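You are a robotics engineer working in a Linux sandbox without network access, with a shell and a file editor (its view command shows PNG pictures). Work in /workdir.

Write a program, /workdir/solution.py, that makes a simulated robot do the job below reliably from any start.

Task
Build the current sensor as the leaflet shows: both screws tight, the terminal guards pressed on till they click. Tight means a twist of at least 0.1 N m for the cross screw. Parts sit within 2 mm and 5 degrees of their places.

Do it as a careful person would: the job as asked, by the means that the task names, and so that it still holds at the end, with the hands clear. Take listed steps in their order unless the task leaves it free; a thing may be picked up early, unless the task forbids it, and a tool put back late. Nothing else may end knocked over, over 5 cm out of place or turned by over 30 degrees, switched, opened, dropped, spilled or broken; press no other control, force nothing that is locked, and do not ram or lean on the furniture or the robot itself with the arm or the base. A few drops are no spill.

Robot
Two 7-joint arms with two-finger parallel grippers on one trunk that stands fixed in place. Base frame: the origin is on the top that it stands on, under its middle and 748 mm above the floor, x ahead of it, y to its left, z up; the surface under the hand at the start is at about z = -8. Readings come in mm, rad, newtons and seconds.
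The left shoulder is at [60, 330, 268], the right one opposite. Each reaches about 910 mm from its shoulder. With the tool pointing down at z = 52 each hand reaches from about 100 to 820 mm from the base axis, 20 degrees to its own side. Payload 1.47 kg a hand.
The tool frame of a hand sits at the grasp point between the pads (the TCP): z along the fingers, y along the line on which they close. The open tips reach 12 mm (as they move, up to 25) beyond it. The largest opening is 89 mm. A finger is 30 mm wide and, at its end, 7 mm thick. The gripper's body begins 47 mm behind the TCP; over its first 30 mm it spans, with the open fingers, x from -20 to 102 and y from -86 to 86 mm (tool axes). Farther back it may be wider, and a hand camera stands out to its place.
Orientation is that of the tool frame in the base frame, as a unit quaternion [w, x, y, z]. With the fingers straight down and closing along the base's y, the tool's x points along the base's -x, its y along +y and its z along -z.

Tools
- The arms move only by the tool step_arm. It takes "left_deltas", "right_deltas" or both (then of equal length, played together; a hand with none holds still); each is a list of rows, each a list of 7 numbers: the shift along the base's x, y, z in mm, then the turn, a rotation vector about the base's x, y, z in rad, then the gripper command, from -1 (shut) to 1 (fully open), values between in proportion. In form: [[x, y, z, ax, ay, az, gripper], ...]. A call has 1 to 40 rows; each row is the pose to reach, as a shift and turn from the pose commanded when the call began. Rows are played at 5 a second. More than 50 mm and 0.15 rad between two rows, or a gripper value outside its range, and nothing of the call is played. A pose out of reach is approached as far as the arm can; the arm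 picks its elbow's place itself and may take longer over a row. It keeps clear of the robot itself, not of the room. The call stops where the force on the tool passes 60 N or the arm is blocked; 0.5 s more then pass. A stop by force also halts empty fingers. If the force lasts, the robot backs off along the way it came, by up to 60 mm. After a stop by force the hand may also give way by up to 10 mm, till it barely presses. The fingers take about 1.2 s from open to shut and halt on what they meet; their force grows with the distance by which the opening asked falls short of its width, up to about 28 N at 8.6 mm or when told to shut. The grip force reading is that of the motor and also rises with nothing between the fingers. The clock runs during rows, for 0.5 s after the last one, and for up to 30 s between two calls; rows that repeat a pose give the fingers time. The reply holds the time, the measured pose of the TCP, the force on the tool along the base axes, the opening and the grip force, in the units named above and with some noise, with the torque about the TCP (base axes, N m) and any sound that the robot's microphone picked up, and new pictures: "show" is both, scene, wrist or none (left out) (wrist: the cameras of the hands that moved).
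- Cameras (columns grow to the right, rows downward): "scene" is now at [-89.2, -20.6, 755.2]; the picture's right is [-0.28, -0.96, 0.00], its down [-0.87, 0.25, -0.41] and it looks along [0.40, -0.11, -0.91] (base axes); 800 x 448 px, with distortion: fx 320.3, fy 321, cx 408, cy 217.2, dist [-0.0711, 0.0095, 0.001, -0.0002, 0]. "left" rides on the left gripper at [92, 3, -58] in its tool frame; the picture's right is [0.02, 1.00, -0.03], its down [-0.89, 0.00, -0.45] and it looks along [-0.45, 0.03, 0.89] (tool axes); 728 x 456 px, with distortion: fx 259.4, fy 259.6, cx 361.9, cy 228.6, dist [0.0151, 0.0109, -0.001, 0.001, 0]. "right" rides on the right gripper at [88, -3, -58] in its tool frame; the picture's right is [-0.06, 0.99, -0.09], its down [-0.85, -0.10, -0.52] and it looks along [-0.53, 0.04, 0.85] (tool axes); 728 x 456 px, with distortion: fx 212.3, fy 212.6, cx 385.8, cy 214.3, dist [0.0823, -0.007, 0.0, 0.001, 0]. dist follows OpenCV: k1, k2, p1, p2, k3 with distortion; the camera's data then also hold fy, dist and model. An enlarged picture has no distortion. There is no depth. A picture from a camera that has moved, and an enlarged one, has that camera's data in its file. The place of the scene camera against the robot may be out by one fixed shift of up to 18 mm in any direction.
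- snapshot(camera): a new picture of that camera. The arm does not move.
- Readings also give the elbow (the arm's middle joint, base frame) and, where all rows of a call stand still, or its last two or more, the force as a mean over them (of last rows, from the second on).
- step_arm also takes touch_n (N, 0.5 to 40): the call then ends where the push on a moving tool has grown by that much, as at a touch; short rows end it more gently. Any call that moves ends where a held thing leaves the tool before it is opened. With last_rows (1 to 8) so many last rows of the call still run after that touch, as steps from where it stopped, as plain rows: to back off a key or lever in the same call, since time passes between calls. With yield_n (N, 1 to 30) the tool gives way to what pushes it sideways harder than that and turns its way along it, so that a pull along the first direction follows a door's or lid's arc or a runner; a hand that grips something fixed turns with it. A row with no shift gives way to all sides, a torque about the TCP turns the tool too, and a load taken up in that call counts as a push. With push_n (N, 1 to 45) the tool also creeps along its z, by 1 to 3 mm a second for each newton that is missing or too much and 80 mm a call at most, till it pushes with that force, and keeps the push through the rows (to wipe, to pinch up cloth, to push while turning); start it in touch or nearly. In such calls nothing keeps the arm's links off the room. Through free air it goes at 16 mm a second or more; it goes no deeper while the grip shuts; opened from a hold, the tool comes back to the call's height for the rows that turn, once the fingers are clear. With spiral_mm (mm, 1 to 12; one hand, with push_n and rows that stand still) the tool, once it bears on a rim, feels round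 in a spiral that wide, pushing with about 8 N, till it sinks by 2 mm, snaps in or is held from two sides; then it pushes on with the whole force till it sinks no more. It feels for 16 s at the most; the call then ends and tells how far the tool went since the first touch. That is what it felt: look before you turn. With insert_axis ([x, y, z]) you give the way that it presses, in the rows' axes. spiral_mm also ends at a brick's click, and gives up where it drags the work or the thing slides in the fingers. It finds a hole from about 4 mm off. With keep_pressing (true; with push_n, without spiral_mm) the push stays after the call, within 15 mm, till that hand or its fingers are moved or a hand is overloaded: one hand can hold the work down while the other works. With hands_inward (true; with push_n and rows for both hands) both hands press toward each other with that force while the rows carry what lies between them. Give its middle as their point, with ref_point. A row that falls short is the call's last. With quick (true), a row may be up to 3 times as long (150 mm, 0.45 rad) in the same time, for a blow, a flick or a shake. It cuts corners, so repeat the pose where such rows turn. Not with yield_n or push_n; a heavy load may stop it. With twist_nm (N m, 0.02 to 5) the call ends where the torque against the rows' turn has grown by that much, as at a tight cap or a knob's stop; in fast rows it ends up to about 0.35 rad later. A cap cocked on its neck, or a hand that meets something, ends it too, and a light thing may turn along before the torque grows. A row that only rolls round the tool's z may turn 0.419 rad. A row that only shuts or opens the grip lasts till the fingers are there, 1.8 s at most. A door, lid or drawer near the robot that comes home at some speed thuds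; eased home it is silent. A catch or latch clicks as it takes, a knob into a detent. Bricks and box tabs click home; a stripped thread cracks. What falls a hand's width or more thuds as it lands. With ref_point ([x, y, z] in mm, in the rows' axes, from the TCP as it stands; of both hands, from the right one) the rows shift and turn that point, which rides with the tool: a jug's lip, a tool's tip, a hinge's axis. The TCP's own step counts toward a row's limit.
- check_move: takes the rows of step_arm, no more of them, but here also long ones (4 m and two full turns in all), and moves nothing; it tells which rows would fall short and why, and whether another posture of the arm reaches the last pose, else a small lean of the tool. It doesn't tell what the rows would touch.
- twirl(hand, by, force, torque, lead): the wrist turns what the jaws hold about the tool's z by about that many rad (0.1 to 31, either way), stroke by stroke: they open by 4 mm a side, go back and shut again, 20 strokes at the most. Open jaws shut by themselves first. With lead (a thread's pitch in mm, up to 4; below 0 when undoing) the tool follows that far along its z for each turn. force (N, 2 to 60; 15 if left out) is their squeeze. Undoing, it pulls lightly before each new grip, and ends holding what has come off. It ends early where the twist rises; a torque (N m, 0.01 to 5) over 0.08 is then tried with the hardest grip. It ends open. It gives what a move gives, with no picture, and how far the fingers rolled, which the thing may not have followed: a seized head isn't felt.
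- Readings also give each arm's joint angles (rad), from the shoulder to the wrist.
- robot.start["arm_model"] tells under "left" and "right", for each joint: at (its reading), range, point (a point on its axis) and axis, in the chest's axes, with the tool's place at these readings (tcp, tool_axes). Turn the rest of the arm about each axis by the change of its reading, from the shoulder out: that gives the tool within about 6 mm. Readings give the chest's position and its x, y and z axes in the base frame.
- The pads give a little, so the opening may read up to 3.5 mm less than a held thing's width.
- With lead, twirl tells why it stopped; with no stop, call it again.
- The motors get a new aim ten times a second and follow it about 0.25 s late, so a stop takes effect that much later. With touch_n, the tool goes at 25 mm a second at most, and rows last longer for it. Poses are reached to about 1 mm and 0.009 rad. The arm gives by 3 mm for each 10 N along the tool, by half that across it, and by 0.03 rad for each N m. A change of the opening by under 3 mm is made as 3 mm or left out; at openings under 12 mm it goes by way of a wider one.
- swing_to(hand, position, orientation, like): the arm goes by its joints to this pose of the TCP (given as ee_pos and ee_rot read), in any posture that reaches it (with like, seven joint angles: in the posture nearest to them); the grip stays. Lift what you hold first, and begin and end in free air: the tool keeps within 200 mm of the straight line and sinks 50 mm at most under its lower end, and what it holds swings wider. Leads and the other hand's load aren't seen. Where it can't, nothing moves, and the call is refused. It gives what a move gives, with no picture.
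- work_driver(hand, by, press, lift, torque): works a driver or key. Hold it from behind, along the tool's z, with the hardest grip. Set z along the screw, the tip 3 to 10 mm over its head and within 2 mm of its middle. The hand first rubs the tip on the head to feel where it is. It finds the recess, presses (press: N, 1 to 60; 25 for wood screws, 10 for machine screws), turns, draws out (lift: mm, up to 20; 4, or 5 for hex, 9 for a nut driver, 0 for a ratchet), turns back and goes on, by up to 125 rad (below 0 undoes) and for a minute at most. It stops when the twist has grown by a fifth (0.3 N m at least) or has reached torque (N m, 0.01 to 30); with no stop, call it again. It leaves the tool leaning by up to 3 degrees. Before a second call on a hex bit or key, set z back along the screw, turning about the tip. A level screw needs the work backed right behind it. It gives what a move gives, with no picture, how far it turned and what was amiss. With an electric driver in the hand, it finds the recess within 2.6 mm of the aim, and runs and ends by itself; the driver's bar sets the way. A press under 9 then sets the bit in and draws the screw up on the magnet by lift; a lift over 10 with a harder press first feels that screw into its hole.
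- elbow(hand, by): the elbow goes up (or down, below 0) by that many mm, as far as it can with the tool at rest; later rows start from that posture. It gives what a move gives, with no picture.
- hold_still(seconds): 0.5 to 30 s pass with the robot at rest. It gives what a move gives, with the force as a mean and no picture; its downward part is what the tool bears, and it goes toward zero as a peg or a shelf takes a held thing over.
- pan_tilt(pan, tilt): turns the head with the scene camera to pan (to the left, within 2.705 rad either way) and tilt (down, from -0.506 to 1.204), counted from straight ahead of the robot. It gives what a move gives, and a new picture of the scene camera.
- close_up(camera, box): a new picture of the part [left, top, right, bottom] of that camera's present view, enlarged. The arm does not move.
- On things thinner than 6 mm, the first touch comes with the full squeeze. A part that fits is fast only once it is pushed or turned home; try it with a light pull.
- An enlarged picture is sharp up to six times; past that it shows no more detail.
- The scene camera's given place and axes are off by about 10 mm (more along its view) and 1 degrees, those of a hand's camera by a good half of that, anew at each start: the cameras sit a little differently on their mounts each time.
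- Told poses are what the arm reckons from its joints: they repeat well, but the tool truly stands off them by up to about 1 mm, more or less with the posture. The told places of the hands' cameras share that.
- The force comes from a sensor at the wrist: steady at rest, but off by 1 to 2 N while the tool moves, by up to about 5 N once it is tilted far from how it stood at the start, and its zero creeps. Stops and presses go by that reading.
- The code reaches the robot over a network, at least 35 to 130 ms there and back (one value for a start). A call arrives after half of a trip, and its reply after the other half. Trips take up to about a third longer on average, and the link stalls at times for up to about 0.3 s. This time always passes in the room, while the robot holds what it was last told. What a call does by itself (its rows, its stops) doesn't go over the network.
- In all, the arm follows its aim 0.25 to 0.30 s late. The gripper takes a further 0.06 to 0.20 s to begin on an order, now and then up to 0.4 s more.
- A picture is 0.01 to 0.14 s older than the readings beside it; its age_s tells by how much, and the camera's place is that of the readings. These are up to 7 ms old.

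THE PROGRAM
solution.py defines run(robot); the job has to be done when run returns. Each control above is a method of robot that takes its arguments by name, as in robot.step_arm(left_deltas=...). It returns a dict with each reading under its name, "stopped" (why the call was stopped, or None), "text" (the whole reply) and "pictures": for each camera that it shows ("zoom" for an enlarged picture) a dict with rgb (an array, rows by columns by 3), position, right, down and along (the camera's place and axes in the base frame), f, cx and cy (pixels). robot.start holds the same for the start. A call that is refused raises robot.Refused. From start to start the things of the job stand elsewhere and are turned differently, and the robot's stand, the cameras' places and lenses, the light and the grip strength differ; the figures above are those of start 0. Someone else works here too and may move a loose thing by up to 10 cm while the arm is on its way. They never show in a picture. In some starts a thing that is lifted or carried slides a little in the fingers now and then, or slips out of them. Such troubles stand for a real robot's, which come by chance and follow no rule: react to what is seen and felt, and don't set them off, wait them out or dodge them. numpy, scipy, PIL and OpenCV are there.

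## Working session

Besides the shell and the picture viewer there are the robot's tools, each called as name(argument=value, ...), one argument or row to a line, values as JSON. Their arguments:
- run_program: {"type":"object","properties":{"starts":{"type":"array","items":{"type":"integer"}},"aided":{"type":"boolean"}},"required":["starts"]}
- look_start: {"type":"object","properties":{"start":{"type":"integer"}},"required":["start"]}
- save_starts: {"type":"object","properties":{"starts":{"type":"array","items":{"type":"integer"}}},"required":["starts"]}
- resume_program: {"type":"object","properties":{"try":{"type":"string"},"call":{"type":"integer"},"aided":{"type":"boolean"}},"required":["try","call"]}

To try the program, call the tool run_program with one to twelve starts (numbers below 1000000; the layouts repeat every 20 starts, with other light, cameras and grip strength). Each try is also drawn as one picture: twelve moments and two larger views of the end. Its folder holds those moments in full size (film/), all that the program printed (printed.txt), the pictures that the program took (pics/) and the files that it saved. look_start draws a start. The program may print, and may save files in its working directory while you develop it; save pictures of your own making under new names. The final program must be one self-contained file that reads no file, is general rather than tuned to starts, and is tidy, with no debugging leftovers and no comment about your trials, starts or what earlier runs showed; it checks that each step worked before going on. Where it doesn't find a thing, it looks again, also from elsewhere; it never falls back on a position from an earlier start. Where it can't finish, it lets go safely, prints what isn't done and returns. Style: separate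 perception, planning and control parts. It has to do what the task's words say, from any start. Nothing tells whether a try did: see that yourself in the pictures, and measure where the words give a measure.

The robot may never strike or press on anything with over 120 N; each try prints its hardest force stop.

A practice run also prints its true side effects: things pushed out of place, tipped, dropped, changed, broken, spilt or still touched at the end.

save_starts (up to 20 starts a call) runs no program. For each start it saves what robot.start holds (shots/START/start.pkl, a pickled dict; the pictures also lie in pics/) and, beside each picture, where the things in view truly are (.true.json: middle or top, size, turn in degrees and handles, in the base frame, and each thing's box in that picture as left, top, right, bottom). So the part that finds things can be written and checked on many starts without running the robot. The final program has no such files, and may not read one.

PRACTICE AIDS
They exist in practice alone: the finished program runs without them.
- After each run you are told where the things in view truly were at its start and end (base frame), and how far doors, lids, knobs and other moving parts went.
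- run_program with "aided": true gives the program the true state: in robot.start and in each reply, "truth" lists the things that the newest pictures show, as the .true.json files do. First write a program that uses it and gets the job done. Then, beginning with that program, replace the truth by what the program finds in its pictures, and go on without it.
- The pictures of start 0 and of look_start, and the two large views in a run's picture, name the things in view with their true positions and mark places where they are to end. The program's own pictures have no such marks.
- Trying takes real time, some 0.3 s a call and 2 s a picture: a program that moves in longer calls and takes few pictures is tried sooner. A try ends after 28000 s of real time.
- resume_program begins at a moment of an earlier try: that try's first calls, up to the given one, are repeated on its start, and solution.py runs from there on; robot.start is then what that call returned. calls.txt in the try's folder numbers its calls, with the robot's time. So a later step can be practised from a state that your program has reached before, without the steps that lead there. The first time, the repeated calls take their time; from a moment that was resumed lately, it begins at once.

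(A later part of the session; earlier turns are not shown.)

```bash
cd /workdir && cat src/24_calibrate.py src/26_recognise.py src/28_track.py src/40_kinematics.py
```

```text
def find_fixture(picture, world, low, high, yaws, step):
    view = PlanView(picture, low, high, world.table + PLATE_THICKNESS + 3, step)
    found = view.peaks(FIXTURE_PATTERN, yaws, world.scale, 0.3, 60, 1)
    return shifted(found[0][1], -3 * EZ) if found else None


def apparent_fixture(picture, world):
    """The pose that the fixture seems to have in a picture whose camera is off its told pose."""
    middle, yaw = world.fixture.pose[:2, 3], heading(world.fixture.pose)
    T = find_fixture(picture, world, middle - 180, middle + 180, yaw + np.linspace(-0.12, 0.12, 7), 2)
    if T is None:
        return None
    for spread, reach, stride in ((6, 9, 0.025), (2, 3, 0.008)):
        options = []
        for farther, spin in itertools.product(np.arange(-4, 5) * stride, np.arange(-2, 3) * stride):
            moved = pose(T[:3, 3] + farther * (T[:3, 3] - picture.eye), rot(EZ * spin) @ T[:3, :3])
            options.append(best_shift(picture, world.fixture.shape, moved, reach, [(world.base.shape, moved)], spread))
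        T = max(options, key=first)[1]
    return T


def rough_camera_error(pictures, seeming, world):
    """The camera's error and the fixture's pose that explain how the fixture seemed to stand."""
    corners = lifted(rectangle(*world.fixture.shape.bounds[1, :2]), 3)
    pixels = [p.project(apply(T, corners)) for p, T in zip(pictures, seeming)]
    sigma = np.array([6, 6, 6, 0.012, 0.012, 0.012, 30, 30, 10, 0.001, 0.001, 0.1])

    def misfit(x):
        points = apply(nudged(world.fixture.pose, x[6:]), corners)
        return np.concatenate([x / sigma] + [(p.pixels(apply(inverse(nudged(p.camera, x)), points)) - u).ravel() / 2
                                             for p, u in zip(pictures, pixels)])

    x = least_squares(misfit, np.zeros(12), x_scale=sigma, loss="soft_l1").x
    return nudged(np.eye(4), x), nudged(world.fixture.pose, x[6:])


def refine_camera_error(pictures, things, reach):
    """Fits the things' edges in all pictures; moves cameras and things, and gives the camera's shift and a size factor."""
    pairs = list(itertools.product(range(len(pictures)), range(len(things))))
    sightings = [Sighting(pictures[i], *things[k].screen, reach, [t.screen for t in things if t is not things[k]])
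                 for i, k in pairs]
    sigma = np.concatenate([[0.02], np.repeat([5, 0.01], 3), np.tile([5, 5, 5, 0.003, 0.003, 0.05], len(things)),
                            np.tile(np.repeat([0.15, 0.0006], 3), len(pictures))])

    def model(x):
        error, *nudges = x[1:].reshape(-1, 6)
        return [apply(inverse(nudged(nudged(pictures[i].camera, error), nudges[len(things) + i]))
                      @ nudged(things[k].pose, nudges[k]), s.points * (1 + k * x[0])) for (i, k), s in zip(pairs, sightings)]

    x, _ = settle(sightings, model, np.zeros(len(sigma)), sigma, reach / 3)
    for picture in pictures:
        picture.camera = nudged(picture.camera, x[1:])
    for k, thing in enumerate(things):
        thing.pose = nudged(thing.pose, x[7 + 6 * k:])
    return nudged(np.eye(4), x[1:]), 1 + x[0]


def find_base(pictures, world):
    """Finds the base in the fixture, either way round, and its size."""
    options = []
    for factor, spin in itertools.product(np.linspace(0.93, 1.09, 11) / world.scale, np.linspace(-0.04, 0.04, 5)):
        shape, T = world.base.shape.scaled(factor), world.fixture.pose @ turn(EZ * spin)
        shifts = [best_shift(p, shape, T, 7) for p in pictures[:2]]
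        options.append((sum(score for score, _ in shifts), factor, max(shifts, key=first)[1]))
    _, factor, T = max(options, key=first)
    world.resize(world.scale * factor)
    return max((fit_pose(pictures, world.base.shape, T @ turn(EZ * way_round), (2, 2, 0.3, 0, 0, 0.02), 1.0,
                         [world.fixture.screen]) for way_round in (0, np.pi)), key=lambda fit: fit.support).pose


def error_by_fingers(pictures, error, tool):
    """Corrects a hand camera's error so that it sees the fingers where they are."""
    for picture in pictures:
        picture.camera, picture.screens = picture.camera @ error, []
    fit = fit_pose(pictures, fingers_shape(), tool, (0.5, 0.5, 1, 0, 0, 0.005), 2.5, frame=tool)
    log('fingers', fit.support, (inverse(tool) @ fit.pose)[:3, 3])  # DEV
    camera = pictures[0].camera
    return inverse(camera) @ tool @ inverse(fit.pose) @ camera if fit.support > 0.55 else np.eye(4)


def calibrate(pictures, finger_pictures, tool, world):
    """Finds a hand camera's error, the size of the parts and the poses of fixture and base; None if it can't."""
    seeming = [apparent_fixture(p, world) for p in pictures]
    pictures, seeming = [p for p, T in zip(pictures, seeming) if T is not None], [T for T in seeming if T is not None]
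    if len(pictures) < 3:
        return None
    error, world.fixture.pose = rough_camera_error(pictures, seeming, world)
    for picture in pictures:
        picture.camera = picture.camera @ error
    for reach in (3, 2, 1.2, 0.8):
        error = error @ refine_camera_error(pictures, [world.fixture], reach)[0]
    world.base.pose = find_base(pictures, world)
    for reach in (1.0, 0.6, 0.6):
        shift, factor = refine_camera_error(pictures, [world.fixture, world.base], reach)
        error = error @ shift
        world.resize(world.scale * factor)
    fit = fit_pose(pictures, *world.base.screen, (1, 1, 0.3, 0, 0, 0.01), 0.6, [world.fixture.screen])
    shift = error_by_fingers(finger_pictures, error, tool)
    rise = np.mean([(p.camera @ shift - p.camera)[2, 3] for p in pictures])
    for thing in (world.fixture, world.base):
        thing.pose = pose(thing.pose[:3, 3] + rise * EZ, rot(EZ * heading(thing.pose)))
    world.table = world.fixture.pose[2, 3] - PLATE_THICKNESS
    log('calibrated', fit.support, world.scale, error[:3, 3], rotvec(error) * 1e3, fit.pose[:3, 3], fit.pose[2, :2] * 1e3, np.degrees(heading(fit.pose)), (inverse(world.fixture.pose) @ fit.pose)[:3, 3])  # DEV
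    return error @ shift if fit.support > 0.3 else None
def pattern_middle(kind, shape):
    return (0, 0, 52) if kind is DRIVER else shape.bounds.mean(0)


def resting_pose(kind, shape, rest, place, yaw):
    """The pose of a thing that lies in this way at a place on the table."""
    height, spin = rest
    T = pose(rotation=rot(EZ * yaw) @ rot(spin))
    corners = apply(T, np.vstack(shape.corners))
    middle = apply(T, pattern_middle(kind, shape))
    return shifted(T, place - (middle[0], middle[1], corners[:, 2].min() - height))


def swivelled(picture, shape, T, angle, reach, blur):
    """The best match of a shape that may be turned by up to this angle about the vertical and shifted by reach."""
    middle = pose(apply(T, shape.bounds.mean(0)))
    return max((best_shift(picture, shape, middle @ turn(spin * EZ) @ inverse(middle) @ T, reach,
                           spread=picture.spread(T[:3, 3], blur)) for spin in np.linspace(-angle, angle, 5)), key=first)


def best_fit(pictures, kind, world, pixel, yaw, rests, screens, reach):
    """Tries the ways in which a thing could lie at a pixel of the first picture."""
    shape, picture = world.shape(kind), pictures[0]
    period = np.pi if len(kind.symmetries) > 1 and rests is kind.rests else 2 * np.pi
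    stride = np.pi / 12 if kind.small else 0.05
    if kind.small:
        yaws = yaw + np.arange(0, period, stride)
    else:
        yaws = [yaw + flip + spin for flip in np.arange(0, period, np.pi) for spin in (-stride, 0, stride)]
    spread = picture.spread(picture.at_height(pixel, world.table), 1.3)
    guesses = []
    for rest, angle in itertools.product(rests, yaws):
        T = resting_pose(kind, shape, rest, world.table * EZ, angle)
        place = picture.at_height(pixel, apply(T, shape.bounds.mean(0))[2])
        guesses.append(best_shift(picture, shape, shifted(T, place * (1, 1, 0)), reach, spread=spread))
    guesses = [swivelled(picture, shape, T, 0.4 * stride, 2, 0.5) for _, T in best_of(guesses, 5)]
    free = len(rests) > 1
    sigma = (4, 4, 3 if free else 1, *[0.05 if free else 0.01] * 2, 0.2)
    return max((fit_pose(pictures, shape, T, sigma, 1.5 if kind.small else 2.5, screens) for _, T in best_of(guesses, 3)),
               key=lambda fit: fit.support)


def examine(pictures, kind, world, spot, others, reach=8):
    """The thing of this kind that best explains the pictures at a spot (a pose on the table)."""
    shape = world.shape(kind)
    radius = norm(np.ptp(shape.bounds, axis=0)) / 2
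    crops = [p.cropped(spot[None, :3, 3], (1.6 if kind is DRIVER else 1.1) * radius + reach + 8) for p in pictures]
    screens = [t.screen for t in others if norm(t.centre - spot[:3, 3]) < t.radius + radius
               and (t.kind is None or kind.small and not t.kind.small)]
    pixel = crops[0].project(spot[:3, 3])
    fit = best_fit(crops, kind, world, pixel, heading(spot), kind.rests, screens, reach)
    thing = Thing(kind, shape, fit.pose, fit.support)
    if thing.trust < CERTAIN and kind.odd_rests:
        fit = best_fit(crops, kind, world, pixel, heading(spot), kind.odd_rests, screens, reach)
        if fit.support - ODD_REST_DOUBT > thing.trust:
            thing = Thing(kind, shape, fit.pose, fit.support - ODD_REST_DOUBT)
    return thing


def in_sight(picture, point):
    """Whether the camera sees a point past the hands, the arms and the mast."""
    ray = np.linspace(point, picture.eye, 40)[1:-8]
    gaps = cdist(ray, picture.balls[:, :3]) - picture.balls[:, 3]
    free = min(gaps.min(initial=1), mast_distance(ray[ray[:, 2] < 500]).min(initial=1), column_distance(ray).min())
    return free > 0 and unscreened(picture, point[None])[0] and picture.colours(point).any()


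def share_in_view(picture, thing):
    points = apply(thing.pose, thing.shape.points[::3])
    return np.mean(unscreened(picture, points) & picture.colours(points).any(1))


def covered(points, thing, eye):
    """The share of the points that lie within the thing's outline as seen from eye."""
    back = inverse(thing.pose)
    return thing.shape.hides(apply(back, eye + 2 * (points - eye)), apply(back, eye), 1.5).mean()


def without_doubles(things, eye):
    """Of things that claim the same patch of a picture, keeps the likelier."""
    kept = []
    for thing in sorted(things, key=lambda t: t.trust + 0.1 * (not t.kind.small), reverse=True):
        rivals = [t for t in kept if thing.trust < CERTAIN or t.kind.colour == thing.kind.colour]
        if all(covered(apply(thing.pose, thing.shape.points[::3]), t, eye) < 0.55 for t in rivals):
            kept.append(thing)
    return kept


def recognise(view, world, kinds=KINDS):
    """The loose things that a plan view shows."""
    picture, found = view.picture, []
    view.blank(world.fixture, world.base, *world.fitted())
    for kind in kinds:
        yaws = np.arange(0, np.pi, np.pi / (2 if kind.small else 36))
        tries = 3 * kind.count + 2
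        for score, spot in view.peaks(kind.pattern, yaws, world.scale if kind.sized else 1.0, 0.35, 10, 60):
            point = spot[None, :3, 3]
            sure = [t for t in found if t.trust > (SURE if t.kind.colour != kind.colour or t.kind is kind else CERTAIN)]
            taken = any(covered(point, t, picture.eye) for t in sure if kind.small or t.kind.colour == kind.colour)
            if tries and not taken and world.is_open(point[0]) and in_sight(picture, point[0]):
                tries -= 1
                thing = examine([picture], kind, world, spot, [world.fixture, world.base, *sure])
                thing.note = score, thing.trust  # DEV
                thing.trust *= min(score + 0.35, 1) * min(share_in_view(picture, thing) + 0.2, 1)
                found.append(thing)
    return without_doubles([thing for thing in found if thing.trust > LIKELY], picture.eye)


def find_backdrop(view, world):
    """Makes out where the bare mat ends behind the fixture."""
    ys = Backdrop.Y[Backdrop.Y >= Backdrop.NEAREST]
    points = apply(world.fixture.pose, np.reshape(box_corners(Backdrop.X, ys, [-PLATE_THICKNESS]), (-1, len(ys), 3)))
    cells = (view.picture.at_height(view.picture.project(points), view.z) - view.points[0, 0])[..., :2] / view.step
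    inside = ((cells > 0) & (cells < view.shown.shape[::-1])).all(-1)
    taken = (lookup(np.where(view.shown, view.maps["other"], 1), cells) > 0.5) | ~inside
    taken = np.pad(ndimage.binary_fill_holes(taken), ((0, 0), (0, 9)), constant_values=True)
    bulky = ndimage.binary_dilation(ndimage.binary_opening(taken, np.ones((8, 8))), iterations=4, mask=taken)
    first_cell = bulky.argmax(1)
    blue = np.pad(lookup(view.maps["blue"], cells), ((0, 0), (0, 20)))
    bins = np.take_along_axis(blue, first_cell[:, None] + np.arange(6), 1).mean(1) > 0.3
    return Backdrop(ys[0] + (first_cell - 0.5) * Backdrop.STEP, bins)
def screens_round(world, thing):
    return [t.screen for t in world.near(thing.centre, thing.radius + 25, [thing])]


def find_again(picture, thing, world, reach):
    """Looks for a resting thing within reach of its last pose, turned as it was."""
    crop = picture.cropped(apply(thing.pose, thing.shape.box), reach + 6)
    _, T = best_shift(crop, thing.shape, thing.pose, reach, spread=crop.spread(thing.centre, 1.3))
    _, T = swivelled(crop, thing.shape, T, 1.5 / thing.radius, 2, 0.5)
    lean = 0.04 if tilt(thing.pose) > 0.03 or len(thing.kind.rests) > 1 else 0.005
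    return fit_pose([crop], thing.shape, T, (4, 4, 50 * lean, lean, lean, 0.1), 1.5 if thing.kind.small else 2.5)


def settle_on_table(pictures, thing, world, known_as):
    """The exact pose of a resting thing; it counts as lying flat on the table unless the pictures tell otherwise."""
    screens = screens_round(world, known_as)
    fits = [fit_pose(pictures, thing.shape, thing.pose, (3, 3, 3, 0.08, 0.08, 0.1), 1.5, screens)]
    T = levelled(thing.kind, thing.shape, fits[0].pose, world.table)
    shift, spin = difference(fits[0].pose, T)
    if norm(shift) < 2.5 and norm(spin) * thing.radius < 2.5:
        fits.append(fit_pose(pictures, thing.shape, T, (3, 3, 0.3, 0, 0, 0.1), 1.1, screens))
    log('settle', [(round(f.support, 2), f.pose[:3, 3] - world.table * EZ, np.degrees([tilt(f.pose), heading(f.pose)])) for f in fits])  # DEV
    return fits[-1] if fits[-1].support > fits[0].support - 0.05 else fits[0]


def levelled(kind, shape, T, table):
    """The nearest pose in which the thing lies flat on the table."""
    ups = AXES
    if kind is SCREW:
        ups = [-EZ, np.cos(SCREW_LEAN) * EZ + np.sin(SCREW_LEAN) * unit(T[2, :3] * (1, 1, 0))]
    up = T[:3, :3] @ max(ups, key=lambda v: v @ T[2, :3])
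    middle = pose(apply(T, shape.bounds.mean(0)))
    T = middle @ turn(unit(np.cross(up, EZ)) * np.arccos(min(up[2], 1))) @ inverse(middle) @ T
    return shifted(T, EZ * (table - apply(T, np.vstack(shape.corners))[:, 2].min()))


def find_askew(picture, thing, world):
    """Looks for a part that lies on the sensor, near its seat but higher, turned or tipped."""
    random, middle = np.random.default_rng(0), pose(thing.centre)
    crop = picture.cropped(apply(thing.pose, thing.shape.box), 20)
    guesses = []
    for spread in np.linspace(0, min(10 / thing.radius, 0.8), 500):
        T = shifted(middle @ turn(random.normal(0, spread, 3)) @ inverse(middle) @ thing.pose, random.uniform(0, 10) * EZ)
        guesses.append(best_shift(crop, thing.shape, T, 14, spread=crop.spread(thing.centre, 1.3)))
    return max((fit_pose([crop], thing.shape, T, (3, 3, 4, 0.1, 0.1, 0.1), 2.0, screens_round(world, thing))
                for T in [thing.pose, *(T for _, T in best_of(guesses, 10))]), key=lambda fit: fit.support)


def find_in_hand(picture, thing, tool):
    """The pose of a thing between the pads, where it can slide and swivel."""
    frame = tool @ pose((0, 0, 20))
    spin = 0.1 if thing.kind in (BOARD, SCREW) else 0.01
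    snug = (0.1, 0.2, 0.1, 0.003, 0.003, spin) if thing.kind.small else (0.3, 0.3, 0.3, 0.005, 0.01, spin)
    fit = fit_pose([picture], thing.shape, thing.pose, snug, 1.0, frame=frame)
    if fit.support > 0.72:
        return fit
    guesses = []
    for slide, swivel in itertools.product(np.arange(-1, 13), np.arange(-8, 9) * min(0.05, 2 / thing.radius)):
        T = shifted(frame @ turn(swivel * EY) @ inverse(frame) @ thing.pose, -slide * EZ)
        guesses.append((best_shift(picture, thing.shape, T, 0, spread=picture.spread(thing.centre, 1))[0], T))
    slid = max((fit_pose([picture], thing.shape, T, (0.3, 0.3, 1, 0.005, 0.05, spin), 1.5, frame=frame)
                for _, T in best_of(guesses, 4)), key=lambda f: f.support)
    log('slid?', fit.support, slid.support)  # DEV
    return slid if slid.support > fit.support + 0.07 else fit


def find_base_again(picture, world):
    """The pose of the base, which has some play in the fixture."""
    base, screens = world.base, screens_round(world, world.base)
    fits = [fit_pose([picture], base.shape, base.pose, (2, 2, 1, 0.002, 0.002, 0.02), 1.5, screens)]
    if fits[0].support < 0.5:
        spread = picture.spread(base.centre, 1)
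        guesses = [best_shift(picture, base.shape, base.pose @ turn(spin * EZ), 10, screens, spread)
                   for spin in np.linspace(-0.07, 0.07, 9)]
        fits.append(fit_pose([picture], base.shape, max(guesses, key=first)[1], (2, 2, 1, 0.002, 0.002, 0.02), 1.5, screens))
    return max(fits, key=lambda fit: fit.support)


def triangulate(pictures, shape, guess, anchor, reach, screens=()):
    """Finds a round shape that points at anchor, near a guessed point: in one picture, then along that ray in the other."""
    def pointing(point):
        return pose(point, rot(np.cross(EZ, unit(anchor - point))))

    spreads = [p.spread(guess, 0.6) for p in pictures]
    point = best_shift(pictures[0], shape, pointing(guess), reach, screens, spreads[0])[1][:3, 3]
    ray = unit(point - pictures[0].eye)
    guesses = [pointing(point + ray * (depth + (guess - point) @ ray)) for depth in np.arange(-reach, reach, 0.5)]
    T = max(guesses, key=lambda T: best_shift(pictures[1], shape, T, 0, spread=spreads[1])[0] - 0.01 * norm(T[:3, 3] - guess))
    return fit_pose(pictures, shape, T, (1, 1, 1, 0.02, 0.02, 0), 1.2, screens, pose(T[:3, 3]))


def screw_hole(screw, world):
    return apply(world.base.pose, (*screw.seat[:2, 3], HOOD_TOP * world.scale))


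def find_standing_screw(picture, screw, world):
    """Fits a screw that stands in its hole, at whatever height."""
    return max((fit_pose([picture], screw.shape, pose(screw_hole(screw, world) + height * EZ), (0.6, 0.6, 0.6, 0.04, 0.04, 0),
                         1.2, screens_round(world, screw)) for height in range(7)), key=lambda fit: fit.support)


def find_screw(pictures, screw, world, tip):
    """Fits a screw under the screwdriver's tip; also gives the height of its head over the hood."""
    hole, screens = screw_hole(screw, world), [t.screen for t in world.fitted(HOOD)] + [(tip_shape(), tip)]
    fit = max((triangulate(pictures, screw.shape, hole + height * EZ, hole + 1e4 * EZ, 9, screens)
               for height in (0, 4)), key=lambda f: f.support)
    return fit, fit.pose[2, 3] - hole[2]


def find_tip(pictures, guess, tool, scale):
    """Fits the shaft of the held screwdriver, which may have slid or swivelled between the pads."""
    return triangulate(pictures, tip_shape().scaled(scale), guess, tool[:3, 3], 14)
# ----------------------------------------------------------------------------------------------
# Planning: arm postures and free ways
# ----------------------------------------------------------------------------------------------

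class Chain:
    """The kinematics of one arm; all methods work on many postures at once."""

    def __init__(self, reading, side):
        model = reading["arm_model"][side]
        chest = pose(reading["chest position"], np.array(reading["chest axes"]).T)
        self.rest = np.array(model["at"])
        self.low, self.high = np.array(model["range"]).T
        self.points = apply(chest, model["point"])
        self.axes = unit(np.array(model["axis"]) @ chest[:3, :3].T)
        axes = Rotation.from_matrix(np.array(model["tool_axes"]).T).as_matrix()
        self.tool = chest @ pose(model["tcp"], axes)
        self.shoulder = self.points[0]
        self.crosses = np.array([np.cross(np.eye(3), a) for a in self.axes])

    def forward(self, q):
        """Tool poses, joint points and joint axes."""
        q = np.atleast_2d(q) - self.rest
        R, t = np.tile(np.eye(3), (len(q), 1, 1)), np.zeros((len(q), 3))
        points, axes = [], []
        for i, K in enumerate(self.crosses):
            points.append(R @ self.points[i] + t)
            axes.append(R @ self.axes[i])
            angle = q[:, i, None, None]
            R = R @ (np.eye(3) + np.sin(angle) * K + (1 - np.cos(angle)) * (K @ K))
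            t = points[-1] - R @ self.points[i]
        T = np.tile(np.eye(4), (len(q), 1, 1))
        T[:, :3, :3], T[:, :3, 3] = R, t
        return T @ self.tool, np.stack(points, 1), np.stack(axes, 1)

    def solve(self, targets, seeds, rounds=25, margin=0.06):
        """Postures near the seeds for the target poses, and which of them get there."""
        q = np.array(np.atleast_2d(seeds), float)
        low, high = self.low + margin, self.high - margin
        free = np.ones(q.shape)
        for k in range(rounds + 1):
            T, points, axes = self.forward(q)
            spin = Rotation.from_matrix(targets[..., :3, :3] @ T[:, :3, :3].transpose(0, 2, 1)).as_rotvec()
            error = np.hstack([(targets[..., :3, 3] - T[:, :3, 3]) / 250, spin])
            there = np.abs(error).max(1) < 1e-3
            if k == rounds or there.all():
                return q, there
            J = np.concatenate([np.cross(axes, T[:, None, :3, 3] - points) / 250, axes], 2) * free[..., None]
            step = (J @ np.linalg.solve(J.transpose(0, 2, 1) @ J + 1e-3 * np.eye(6), error[..., None]))[..., 0]
            q += step / np.maximum(np.abs(step).max(1, keepdims=True) / 0.6, 1)
            free = np.where((q < low) | (q > high), 0.05, 1.0)
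            q = np.clip(q, low, high)
```

```bash
cd /workdir && cat src/42_ways.py src/44_grasps.py src/60_setup.py
```

```text
def surface_points(box, spacing):
    axes = [np.linspace(a, b, int(np.ceil((b - a) / spacing)) + 1) for a, b in box]
    grid = np.array(box_corners(*axes))
    low, high = np.transpose(box)
    return grid[((grid == low) | (grid == high)).any(1)]


@functools.lru_cache(None)
def hand_points(gap, spacing=34.0):
    return np.vstack([surface_points(box, spacing) for box in hand_boxes(gap)])


def carried(poses, points):
    """The points, given in the tool frame, for each of the tool poses."""
    poses = np.reshape(poses, (-1, 4, 4))
    return points @ poses[:, :3, :3].transpose(0, 2, 1) + poses[:, None, :3, 3]


def blend(start, end, step=40.0, spin=0.14, extra_turn=0.0):
    """Poses in even steps from start (left out) to end; extra_turn is added to the turn about the vertical."""
    w, *_, z = Rotation.from_matrix(end[:3, :3] @ start[:3, :3].T).as_quat(scalar_first=True)
    twist = wrap(2 * np.arctan2(z, w))
    lean = rotvec(rot(-twist * EZ) @ end[:3, :3] @ start[:3, :3].T)
    twist += extra_turn
    shift = end[:3, 3] - start[:3, 3]
    count = int(max(norm(shift) / step, np.hypot(twist, norm(lean)) / spin)) + 1
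    return [pose(start[:3, 3] + f * shift, rot(f * twist * EZ) @ rot(f * lean) @ start[:3, :3])
            for f in np.arange(1, count + 1) / count]


class Planner:
    """Finds postures and free ways for one arm."""

    EASY = np.array([0.7, -0.2, -0.3, 2.2, -0.1, 1.0, 0.0])
    WEIGHTS = np.array([0.25, 0.3, 0.25, 0.1, 0.2, 0.1, 0.06])
    SEEDS = np.array([(q1, -0.3, q3, 2.4, q5, q6, q7) for q1, q3 in ((-0.6, 0), (0.6, 0), (1.8, 0), (1.5, -1), (0, 1))
                      for q5, q6 in ((0, 1), (1.6, 1.2), (-1.6, 1.2), (0, -0.7), (2.9, -0.7), (-2.9, -0.7))
                      for q7 in (-1.6, 1.6)])
    RADII = np.array([70, 68, 62, 66, 66, 54, 48, 46, 46, 46, 58, 46, 44, 42])
    MARGIN = 12.0
    PARKED = np.array([1.3, -0.9, -1.1, 2.3, -0.7, 1.5, 0.6])

    def __init__(self, chain, world):
        self.chain, self.world = chain, world
        self.side = int(np.sign(chain.shoulder[1]))
        self.hand = hand_points(FULL_GAP)
        self.skip = ()
        self.other = np.zeros((0, 4))
        self.home = tool_down((310, 410 * self.side, 320), 0.0)
        self.home_posture = chain.solve(self.home, self.PARKED)[0][0]
        self.setbacks = []

    def links(self, q):
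        """Tool poses and the centres of balls that cover the links."""
        T, points, axes = self.chain.forward(q)
        shoulder, top, elbow, wrist, flange = (points[:, i] for i in (1, 2, 3, 4, 6))
        forearm = axes[:, 4] * np.sign(((wrist - elbow) * axes[:, 4]).sum(1, keepdims=True))
        balls = [shoulder + f * (top - shoulder) for f in (0, 0.3, 0.6, 0.85)] + [elbow]
        balls += [wrist - d * forearm for d in (280, 225, 170, 115, 60, 0)]
        return T, np.stack(balls + [flange - d * T[:, :3, 2] for d in (105, 60, 15)], 1)

    def body(self, q):
        """The whole arm in one posture as balls (centre, radius), for the other arm to keep clear of."""
        T, balls = self.links(q)
        hand = np.array([(0, 0, -110, 62), (0, 45, -45, 48), (0, -45, -45, 48), (0, 0, 0, 50), (80, 0, -80, 42)])
        return np.vstack([np.column_stack([balls[0], self.RADII]),
                          np.column_stack([apply(T[0], hand[:, :3]), hand[:, 3]])])

    def from_other(self, points):
        gaps = cdist(points.reshape(-1, 3), self.other[:, :3]) - self.other[:, 3]
        return gaps.min(1, initial=1e3).reshape(points.shape[:-1])

    def arm_room(self, q):
        """For each posture, the least distance of the links from the room, the other arm and the own hand."""
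        T, balls = self.links(q)
        outer = np.min([self.world.room_distance(balls), balls[..., 2] - self.world.table - 35,
                        self.from_other(balls), column_distance(balls, [-self.side])], 0) - self.RADII
        wrist = column_distance(balls[:, 7:], [self.side]) - self.RADII[7:] + 6
        hand = carried(T, self.hand[::3])
        own = np.linalg.norm(hand[:, :, None] - balls[:, None, :9], axis=3) - self.RADII[:9]
        return np.min([outer.min(1), wrist.min(1), own.min((1, 2))], 0)

    def hand_room(self, poses):
        """For each tool pose, the least distance of the hand and its load from anything else."""
        points = carried(poses, self.hand)
        return np.minimum(self.world.distance(points, self.skip), self.from_other(points)).min(1)

    def strain(self, q):
        """How awkward postures are."""
        spare = np.minimum(q - self.chain.low, self.chain.high - q)
        return ((q - self.EASY) ** 2 * self.WEIGHTS + 3 * np.maximum(1 - spare / 0.4, 0) ** 2).sum(-1)

    def postures(self, poses):
        """Postures for the first pose from which the tool gets through the others, and their strains; best first."""
        q, there = self.chain.solve(poses[-1], self.SEEDS)
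        q, strain = q[there], np.zeros(there.sum())
        for T in poses[::-1]:
            if len(q):
                q, there = self.chain.solve(T, q, 8)
                there &= self.arm_room(q) > 4
                q, strain = q[there], np.maximum(strain, self.strain(q))[there]
        order = np.argsort(strain)
        return q[order], strain[order]

    def effort(self, tool, distance):
        """How awkward it is to come down to this pose; poses at which the arm had trouble count for more."""
        gaps = [difference(tool, T) for T in self.setbacks]
        troubles = sum(1 + 2 * (norm(spin) < 0.3) for shift, spin in gaps if norm(shift) < 25)
        if troubles >= 9 or self.from_other(carried(shifted(tool, distance * EZ), self.hand)).min() < 0:
            return np.inf
        return min(self.postures([shifted(tool, distance * EZ), tool])[1], default=np.inf) + 1.5 * troubles

    def follow(self, q, poses):
        """The postures in which the arm passes the poses, or None if it can't."""
        path = [q]
        for T in poses:
            solved, there = self.chain.solve(T, path[-1], 6, 0.03)
            if not there[0] or np.abs(solved[0] - path[-1]).max() > 0.6:
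                return None
            path.append(solved[0])
        room = self.arm_room(path)
        return np.array(path[1:]) if room.min() > min(2, room[0] - 2) else None

    def routes(self, start, end):
        """Free ways of the tool, each up, across and down, the low and direct ones first."""
        ends = np.array([start, end])
        need = np.minimum(self.hand_room(ends) - 1, self.MARGIN)
        heights = carried(ends, self.hand)[..., 2].min(1) - self.world.table
        twist = wrap(heading(end @ inverse(start)))
        levels = (0, 25, 45, 60, 80, 110, 160, 230)[2 * (norm(end[:2, 3] - start[:2, 3]) > 90):]
        for extra_turn in (0, -2 * np.pi * np.sign(twist)):
            for detour in (None, (300, 150 * self.side)):
                for level in levels:
                    up, over = (shifted(T, EZ * max(level - h, 0)) for T, h in zip(ends, heights))
                    across = blend(up, over, 20 if detour else 40, 0.07 if detour else 0.14, extra_turn)
                    if detour:
                        bow = np.append(detour - (up[:2, 3] + over[:2, 3]) / 2, 0)
                        across = [shifted(T, bow * np.sin(np.pi * k / len(across))) for k, T in enumerate(across, 1)]
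                    way = [start, *blend(start, up), *across, *blend(over, end)]
                    fine = np.array([T for a, b in zip(way, way[1:]) for T in blend(a, b, 14, 0.1)])
                    away = np.linalg.norm(fine[:, None, :3, 3] - ends[:, :3, 3], axis=2)
                    if (self.hand_room(fine) > np.minimum((need + 0.1 * np.maximum(away - 30, 0)).min(1),
                                                          self.MARGIN)).all():
                        yield [T for a, b in zip(way, way[1:]) for T in blend(a, b, 45, 0.145)]
                        break

    def swing_is_free(self, a, b, need):
        """Whether the straight way between two postures is free and keeps close to the tool's straight line."""
        q = np.linspace(a, b, int(np.abs(b - a).max() / 0.08) + 3)
        T = self.chain.forward(q)[0]
        places = T[:, :3, 3]
        stray = cdist(places, np.linspace(places[0], places[-1], 20)).min(1).max()
        if stray > 160 or places[:, 2].min() < min(places[[0, -1], 2]) - 35:
            return False
        room = self.arm_room(q)
        return room.min() > min(8, room[0] - 1, room[-1] - 1) and self.hand_room(T).min() > need

    def swings(self, start, goal, random):
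        """Postures that lead from start to goal by straight ways of the joints, or None."""
        need = min(2 * self.MARGIN, *self.hand_room(self.chain.forward([start, goal])[0]) - 3)
        trees = [[start]], [[goal]]
        if self.swing_is_free(start, goal, need):
            return [goal]
        for k in range(250):
            middle = start + random.uniform(0, 1, 7) * (goal - start)
            middle += random.uniform(0, 0.6) * (self.EASY - middle) + random.normal(0, 0.25 + k / 400, 7)
            middle = np.clip(middle, self.chain.low + 0.15, self.chain.high - 0.15)
            if self.arm_room(middle)[0] < 20 or self.hand_room(self.chain.forward(middle)[0])[0] < 50:
                continue
            links = []
            for tree in trees:
                nearest = sorted(tree, key=lambda path: len(path) + norm(path[-1] - middle))[:3]
                link = next((path for path in nearest if self.swing_is_free(path[-1], middle, need)), None)
                if link:
                    links.append(link)
                    tree.append(link + [middle])
            if len(links) == 2:
                return links[0][1:] + [middle] + links[1][::-1]
        return None
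# ----------------------------------------------------------------------------------------------
# Planning: where the parts go and how they are held
# ----------------------------------------------------------------------------------------------

class Stage:
    """One step of the leaflet: the seats in the base, and how far over its seat a part first meets a guide."""

    def __init__(self, kind, places, entry, yaw=0.0, touch=5.0):
        self.kind, self.places, self.entry, self.yaw, self.touch = kind, np.array(places, float), entry, yaw, touch

    def seat(self, number, scale):
        return pose(self.places[number] * scale, rot(self.yaw * EZ))


PHASES = (0, -PITCH, PITCH)
BAR_TOP, HOOD_TOP = PEDESTAL_Z + BAR_THICKNESS, TOWER_Z + HOOD_PAD
STAGES = (Stage(CORE, [(x, 0, FLOOR_Z) for x in PHASES], 4.5),
          Stage(BAR, [(x, 0, PEDESTAL_Z) for x in PHASES], 16.0, QUARTER),
          Stage(BLOCK, [(x, 0, BAR_TOP) for x in PHASES], 12.5),
          Stage(BOARD, [(0, 0, LEDGE_Z)], 6.0),
          Stage(HOOD, [(0, 0, HOOD_TOP - HOOD_HEIGHT)], 19.0),
          Stage(SCREW, [(k * SCREW_X, 0, TOWER_Z + SHANK) for k in SIGNS], HOOD_PAD, touch=3.0),
          Stage(GUARD, [(0, k * STUD_Y, STUD_Z - 2) for k in SIGNS], 2.0))


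class Hold:
    """A way to hold a thing: the fingertips' pose in its frame, its width there, and how it can be laid down."""

    def __init__(self, tips, width, cost=0.0, rest=None):
        self.tool = tips @ pose((0, 0, -tip_reach(width)))
        self.width, self.cost, self.rest = width, cost, rest


def fitting_holds(thing, scale):
    """The holds in which a part can be put into the base."""
    width, both_ways = np.ptp(thing.shape.bounds[:, 1]), (0, np.pi)
    if thing.kind is CORE:
        return [Hold(tool_down((0, 0, z), yaw), width, cost) for z, cost in ((11, 0), (15.5, 1)) for yaw in both_ways]
    if thing.kind is BAR:
        return [Hold(tool_down((-x * scale * np.cos(yaw), 0, z), yaw), width, 0.1 * abs(x - 34) + z)
                for x in (27, 34, 42, 50) for z in (-1, 0.4) for yaw in both_ways]
    if thing.kind is BLOCK:
        return [Hold(tool_down((0, 0, z), yaw), width, cost) for z, cost in ((3, 0), (7, 1)) for yaw in both_ways]
    if thing.kind is BOARD:
        return [Hold(tool_down((0, CONNECTOR_Y * scale, 6), yaw), 2 * CONNECTOR_RADIUS * scale, 1 - np.sin(yaw))
                for yaw in np.arange(8) * np.pi / 4]
    if thing.kind is HOOD:
        return [Hold(tool_down((x, 0, 11), yaw), width, 0.04 * abs(x)) for x in (0, -20, 20) for yaw in both_ways]
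    if thing.kind is SCREW:
        return [Hold(tool_down((0, 0, 1.5 * scale), 0, SCREW_LEAN) @ pose((11.3, 0, 5.4 * scale - 0.4)), width)]
    return [Hold(tool_down((x, 0, GUARD_HEIGHT * scale - 4), yaw), width, 0.05 * abs(x))
            for x in (0, -15, 15) for yaw in both_ways]


def finger_ends(width, spare):
    """Points round the ends of the fingers, from the middle between the tips."""
    arc = [(k * (12 + 4 * np.sin(a)), 4 * np.cos(a) - 4) for k in SIGNS for a in np.linspace(0, QUARTER, 4)]
    return np.array([(x, k * (width / 2 + spare + 7), z) for x, z in arc for k in SIGNS])


def rough_holds(thing, table):
    """Holds by any two faces, to lay a thing down elsewhere and, if it has tumbled, more nearly upright."""
    size, middle, up = np.ptp(thing.shape.bounds, axis=0), thing.shape.bounds.mean(0), thing.pose[2, :3]
    corners, wanted, holds = np.vstack(thing.shape.corners), thing.kind.rest[2, :3], []
    if thing.kind is SCREW:
        middle = HEAD_HEIGHT / 2 * EZ
    for across in (EY, -EY) if thing.kind is SCREW else AXES:
        width, down = abs(size @ across), unit(across * (across @ up) - up)
        if abs(across @ up) > 0.72 or width > 60:
            continue
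        tops = [v for v in (wanted, *AXES) if abs(v @ across) < 0.1 and v @ down < 0.4]
        top = max(tops, key=lambda v, down=down: v @ wanted - 0.1 * v @ down)
        rest = pose(rotation=np.array([np.cross(across, top), across, top]))
        along = np.cross(across, down)
        length = np.abs(along) @ size
        for slide, pitch in itertools.product(np.linspace(-1, 1, 7 if length > 50 else 3), (0, -0.5, 0.5, 1.05)):
            tips = pose(middle + along * slide * (length / 2 + 2), np.column_stack([along, across, down]) @ rot(pitch * EY))
            ends = apply(tips, finger_ends(width, 5))
            floors = (up, table - thing.pose[2, 3]), (top, (corners @ top).min())
            depth = min(((ends @ v).min() - floor - 0.6) / max(-tips[:3, 2] @ v, 0.1) for v, floor in floors)
            if depth > -4 and -0.6 < np.arctan2(tips[:3, 0] @ top, -tips[:3, 2] @ top) < 1.15:
                cost = 1.5 * abs(slide) + abs(pitch) + 4 * (1 - top @ wanted)
                holds.append(Hold(tips @ pose((0, 0, min(depth, 7))), width, cost, rest))
    return holds


def nose_holds(scale):
    """Holds across the front of the screwdriver's handle, with the camera toward the tip."""
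    return [Hold(turn(roll * EZ) @ turn(-QUARTER * EY) @ tool_down((14 * scale, 0, 15 * abs(roll) - 10), np.pi),
                 26 * scale, 5 * abs(roll)) for roll in (0, -0.3, 0.3)]


def rear_hold(scale, side):
    """The hold of the screwdriver from behind."""
    return Hold(tool_down((0, 0, 55 * scale), -side * QUARTER), 28.4 * scale)


def meeting_pose(side):
    """The screwdriver's pose when it changes hands; its handle leans toward this side."""
    return pose((340, 0, 200), rot(EZ * side * (QUARTER + 0.3)) @ rot(0.5 * EY))


@functools.lru_cache(None)
def finger_points(width, opening):
    """Points on the fingers and their links, both at the opening and shut on the width."""
    return np.vstack([surface_points(box, 3.5 if k < 4 else 10) for gap in (width, opening)
                      for k, box in enumerate(hand_boxes(gap)[:6])])


def finger_room(world, tool, width, opening, skip):
    """The least distance of the fingers from the things round them; the tips may just touch what lies below."""
    points = apply(tool, finger_points(round(width), round(opening))) + 1.3 * EZ
    points = points[points[:, 2] < world.table + 75]
    return min([t.shape.distance(apply(inverse(t.pose), points)).min(initial=99)
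                for t in world.near(tool[:3, 3], 70, skip)], default=99)


def backed(tool, distance):
    return tool @ pose((0, 0, -distance))


def standoff(world, tool, opening, thing):
    """How far back along its fingers the hand can go from this pose without meeting the room."""
    distances, hand = np.arange(0, 131, 10), hand_points(round(opening), 17.0)
    points = carried([backed(tool, d) for d in distances], hand)
    free = np.min([mast_distance(points), column_distance(points), world.backdrop_distance(points)], (0, 2)) > 6
    if not free[0] or world.distance(points[0, hand[:, 2] < -25], [thing]).min() < 2:
        return 0
    return distances[np.append(free, False).argmin() - 1]


class Plan:
    """Which arm takes which thing in which hold, and the seat to which it brings it."""

    def __init__(self, arm, thing, hold, opening, cost, seat=None):
        self.arm, self.thing, self.hold, self.opening, self.cost, self.seat = arm, thing, hold, opening, cost, seat

    @property
    def tool(self):
        return self.thing.pose @ self.hold.tool


def cheapest(plans):
    return min((plan for plan in plans if plan and plan.cost < np.inf), key=lambda plan: plan.cost, default=None)


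def burdens(world, thing):
    """The loose things that lie on this one."""
    def lies_on(other):
        points = apply(inverse(thing.pose) @ other.pose, other.shape.points)
        over = points[box_distance(points[:, :2], *thing.shape.bounds[:, :2]) < -2]
        return len(over) > 8 and over[:, 2].mean() > thing.shape.corners[0][:, 2].max() + 1

    return [t for t in world.near(thing.centre, thing.radius, [thing]) if t.kind in (BAR, GUARD, BOARD, HOOD)
            and t.seat is None and t.pose[2, 3] > world.table + 0.8 and lies_on(t)]


def free_holds(world, thing, holds):
    """Those of the holds for which the hand has room, each with a cost and an opening; best first."""
    found = []
    for hold in holds:
        tool = thing.pose @ hold.tool
        if apply(tool, finger_ends(hold.width, 2) + tip_reach(hold.width) * EZ)[:, 2].min() < world.table - 0.9:
            continue
        room, spare = max((min(finger_room(world, tool, hold.width, hold.width + 2 * spare, [thing]), spare), spare)
                          for spare in (2.5, 5) if hold.width + 2 * spare > 12)
        distance = standoff(world, tool, hold.width + 2 * spare, thing) if room > 0.8 else 0
        if distance >= 50:
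            found.append((hold.cost + 5 / room + 0.01 * (130 - distance), hold, hold.width + 2 * spare))
    return sorted(found, key=first)


def plan_fitting(planners, world, thing, seat):
    """The best plan to take a part and put it on its seat, or None."""
    plans = []
    turns = [turn(k * np.pi / 6 * EZ) for k in range(12)] if thing.kind is SCREW else thing.kind.symmetries[:2]
    for cost, hold, opening in free_holds(world, thing, fitting_holds(thing, world.scale)):
        if plans and cost > min(plan.cost for plan in plans):
            break
        tools = [(seat @ same, world.base.pose @ seat @ same @ hold.tool) for same in turns]
        tools = [(T, tool) for T, tool in tools if finger_room(world, tool, hold.width, hold.width + 3, [thing]) > -1.2]
        for arm, planner in planners.items():
            taking = cost + planner.effort(thing.pose @ hold.tool, 80)
            plans += [Plan(arm, thing, hold, opening, taking + planner.effort(tool, 50), T)
                      for T, tool in tools if taking < np.inf]
    return cheapest(plans)


def plan_taking(planners, world, thing):
    """The best plan to just pick a thing up, or None."""
    plans = []
    holds = nose_holds(world.scale) if thing.kind is DRIVER else rough_holds(thing, world.table)
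    for cost, hold, opening in free_holds(world, thing, holds):
        if plans and cost > min(plan.cost for plan in plans):
            break
        plans += [Plan(arm, thing, hold, opening, cost + planner.effort(thing.pose @ hold.tool, 50))
                  for arm, planner in planners.items()]
    return cheapest(plans)


def plan_laying_down(planner, world, thing, hold):
    """A pose on a free patch of the table in which the arm can lay the thing down."""
    spots = np.array(box_corners(np.arange(180, 541, 20), np.arange(-420, 421, 20), [world.table + 5]), float)
    others = [box_distance(apply(inverse(t.pose), spots), *t.shape.bounds) for t in world.things if t is not thing]
    tall = np.min([mast_distance(spots), column_distance(spots), world.backdrop_distance(spots)], 0)
    room = np.min([tall - 50, *others], 0) - thing.radius
    costs = np.linalg.norm(spots - thing.centre, axis=1) / 300 + np.abs(spots[:, 0] - 340) / 150 + np.maximum(35 - room, 0) / 4
    rest = thing.kind.rest if hold.rest is None else hold.rest
    for spot in spots[np.argsort(costs)[:40:4]]:
        poses = [resting_pose(thing.kind, thing.shape, (0, rotvec(rest)), spot - 5 * EZ, k * np.pi / 4) for k in range(8)]
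        effort, T = min(((planner.effort(T @ hold.tool, 60), T) for T in poses
                         if standoff(world, T @ hold.tool, hold.width + 10, thing) >= 50), key=first, default=(np.inf, None))
        if effort < np.inf:
            return T
    return None


def easiest(planners, tools):
    """Of the arms and the tool poses, the pair that is least awkward."""
    return min(itertools.product(planners, tools), key=lambda pair: planners[pair[0]].effort(pair[1], 40))
# ----------------------------------------------------------------------------------------------
# The job: getting to know the place
# ----------------------------------------------------------------------------------------------

def varied_views(arm, point, count):
    """Easy tool poses from which the camera sees the point, turned as differently as can be."""
    planner, views = arm.planner, []
    for slant, yaw in itertools.product((0.25, -0.2, 0.7), np.arange(8) * np.pi / 4):
        T = arm.view(point, yaw, slant, 215)
        postures, strains = planner.postures([T])
        if len(postures) and planner.hand_room(T)[0] > 35 and planner.arm_room(postures[0])[0] > 25:
            views.append((T, postures[0], strains[0] + abs(slant - 0.25)))
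    chosen = [min(views, key=lambda view: view[2])]
    while len(chosen) < count:
        chosen.append(max(views, key=lambda view: min(norm(view[0][:3, 2] - T[:3, 2]) + 0.3 * norm(view[0][:3, 0] - T[:3, 0])
                                                      for T, _, _ in chosen) - 0.45 * view[2]))
    order = min(itertools.permutations(chosen[1:]),
                key=lambda rest: np.abs(np.diff([q for _, q, _ in (chosen[0], *rest)], axis=0)).max(1).sum())
    return [T for T, _, _ in (chosen[0], *order)]


def calibrate_hand(arm, world):
    """Looks at the fixture from several sides to learn how the hand's camera sits."""
    for count in (5, 8):
        arm.camera.error, pictures = np.eye(4), []
        arm.park()
        tool, aim = arm.pose, world.fixture.pose[:3, 3]
        fingers = [arm.camera.close_up(apply(tool, (0, k * 47, 0)), 26) for k in SIGNS]
        for T in varied_views(arm, aim, count):
            try:
                arm.travel(shifted(T, world.fixture.pose[:3, 3] - aim))
            except Unreachable:
                continue
            arm.rest(1)
            pictures.append(arm.camera.close_up(apply(world.fixture.pose, world.fixture.shape.box), 22 if pictures else 50))
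            seeming = apparent_fixture(pictures[0], world) if len(pictures) == 1 else None
            if seeming is not None:
                world.fixture.pose = pose((*seeming[:2, 3], aim[2]), seeming[:3, :3])
        keep(pictures, 'cal')  # DEV
        error = calibrate(pictures, fingers, tool, world)
        if error is not None:
            arm.camera.error = error
            return
    raise Trouble(f"the {arm.side} camera does not make out the base")


def calibrate_scene(camera, world):
    """Corrects the scene camera by the fixture, whose place the hands' cameras have measured."""
    picture = camera.close_up(apply(world.fixture.pose, world.fixture.shape.box), 45)
    keep([picture], 'fix')  # DEV
    T = apparent_fixture(picture, world)
    if T is not None:
        T = fit_pose([picture], world.fixture.shape, T, (10, 10, 15, 0.02, 0.02, 0.02), 3, [(world.base.shape, T)]).pose
        camera.error = camera.error @ inverse(picture.camera) @ world.fixture.pose @ inverse(T) @ picture.camera
```

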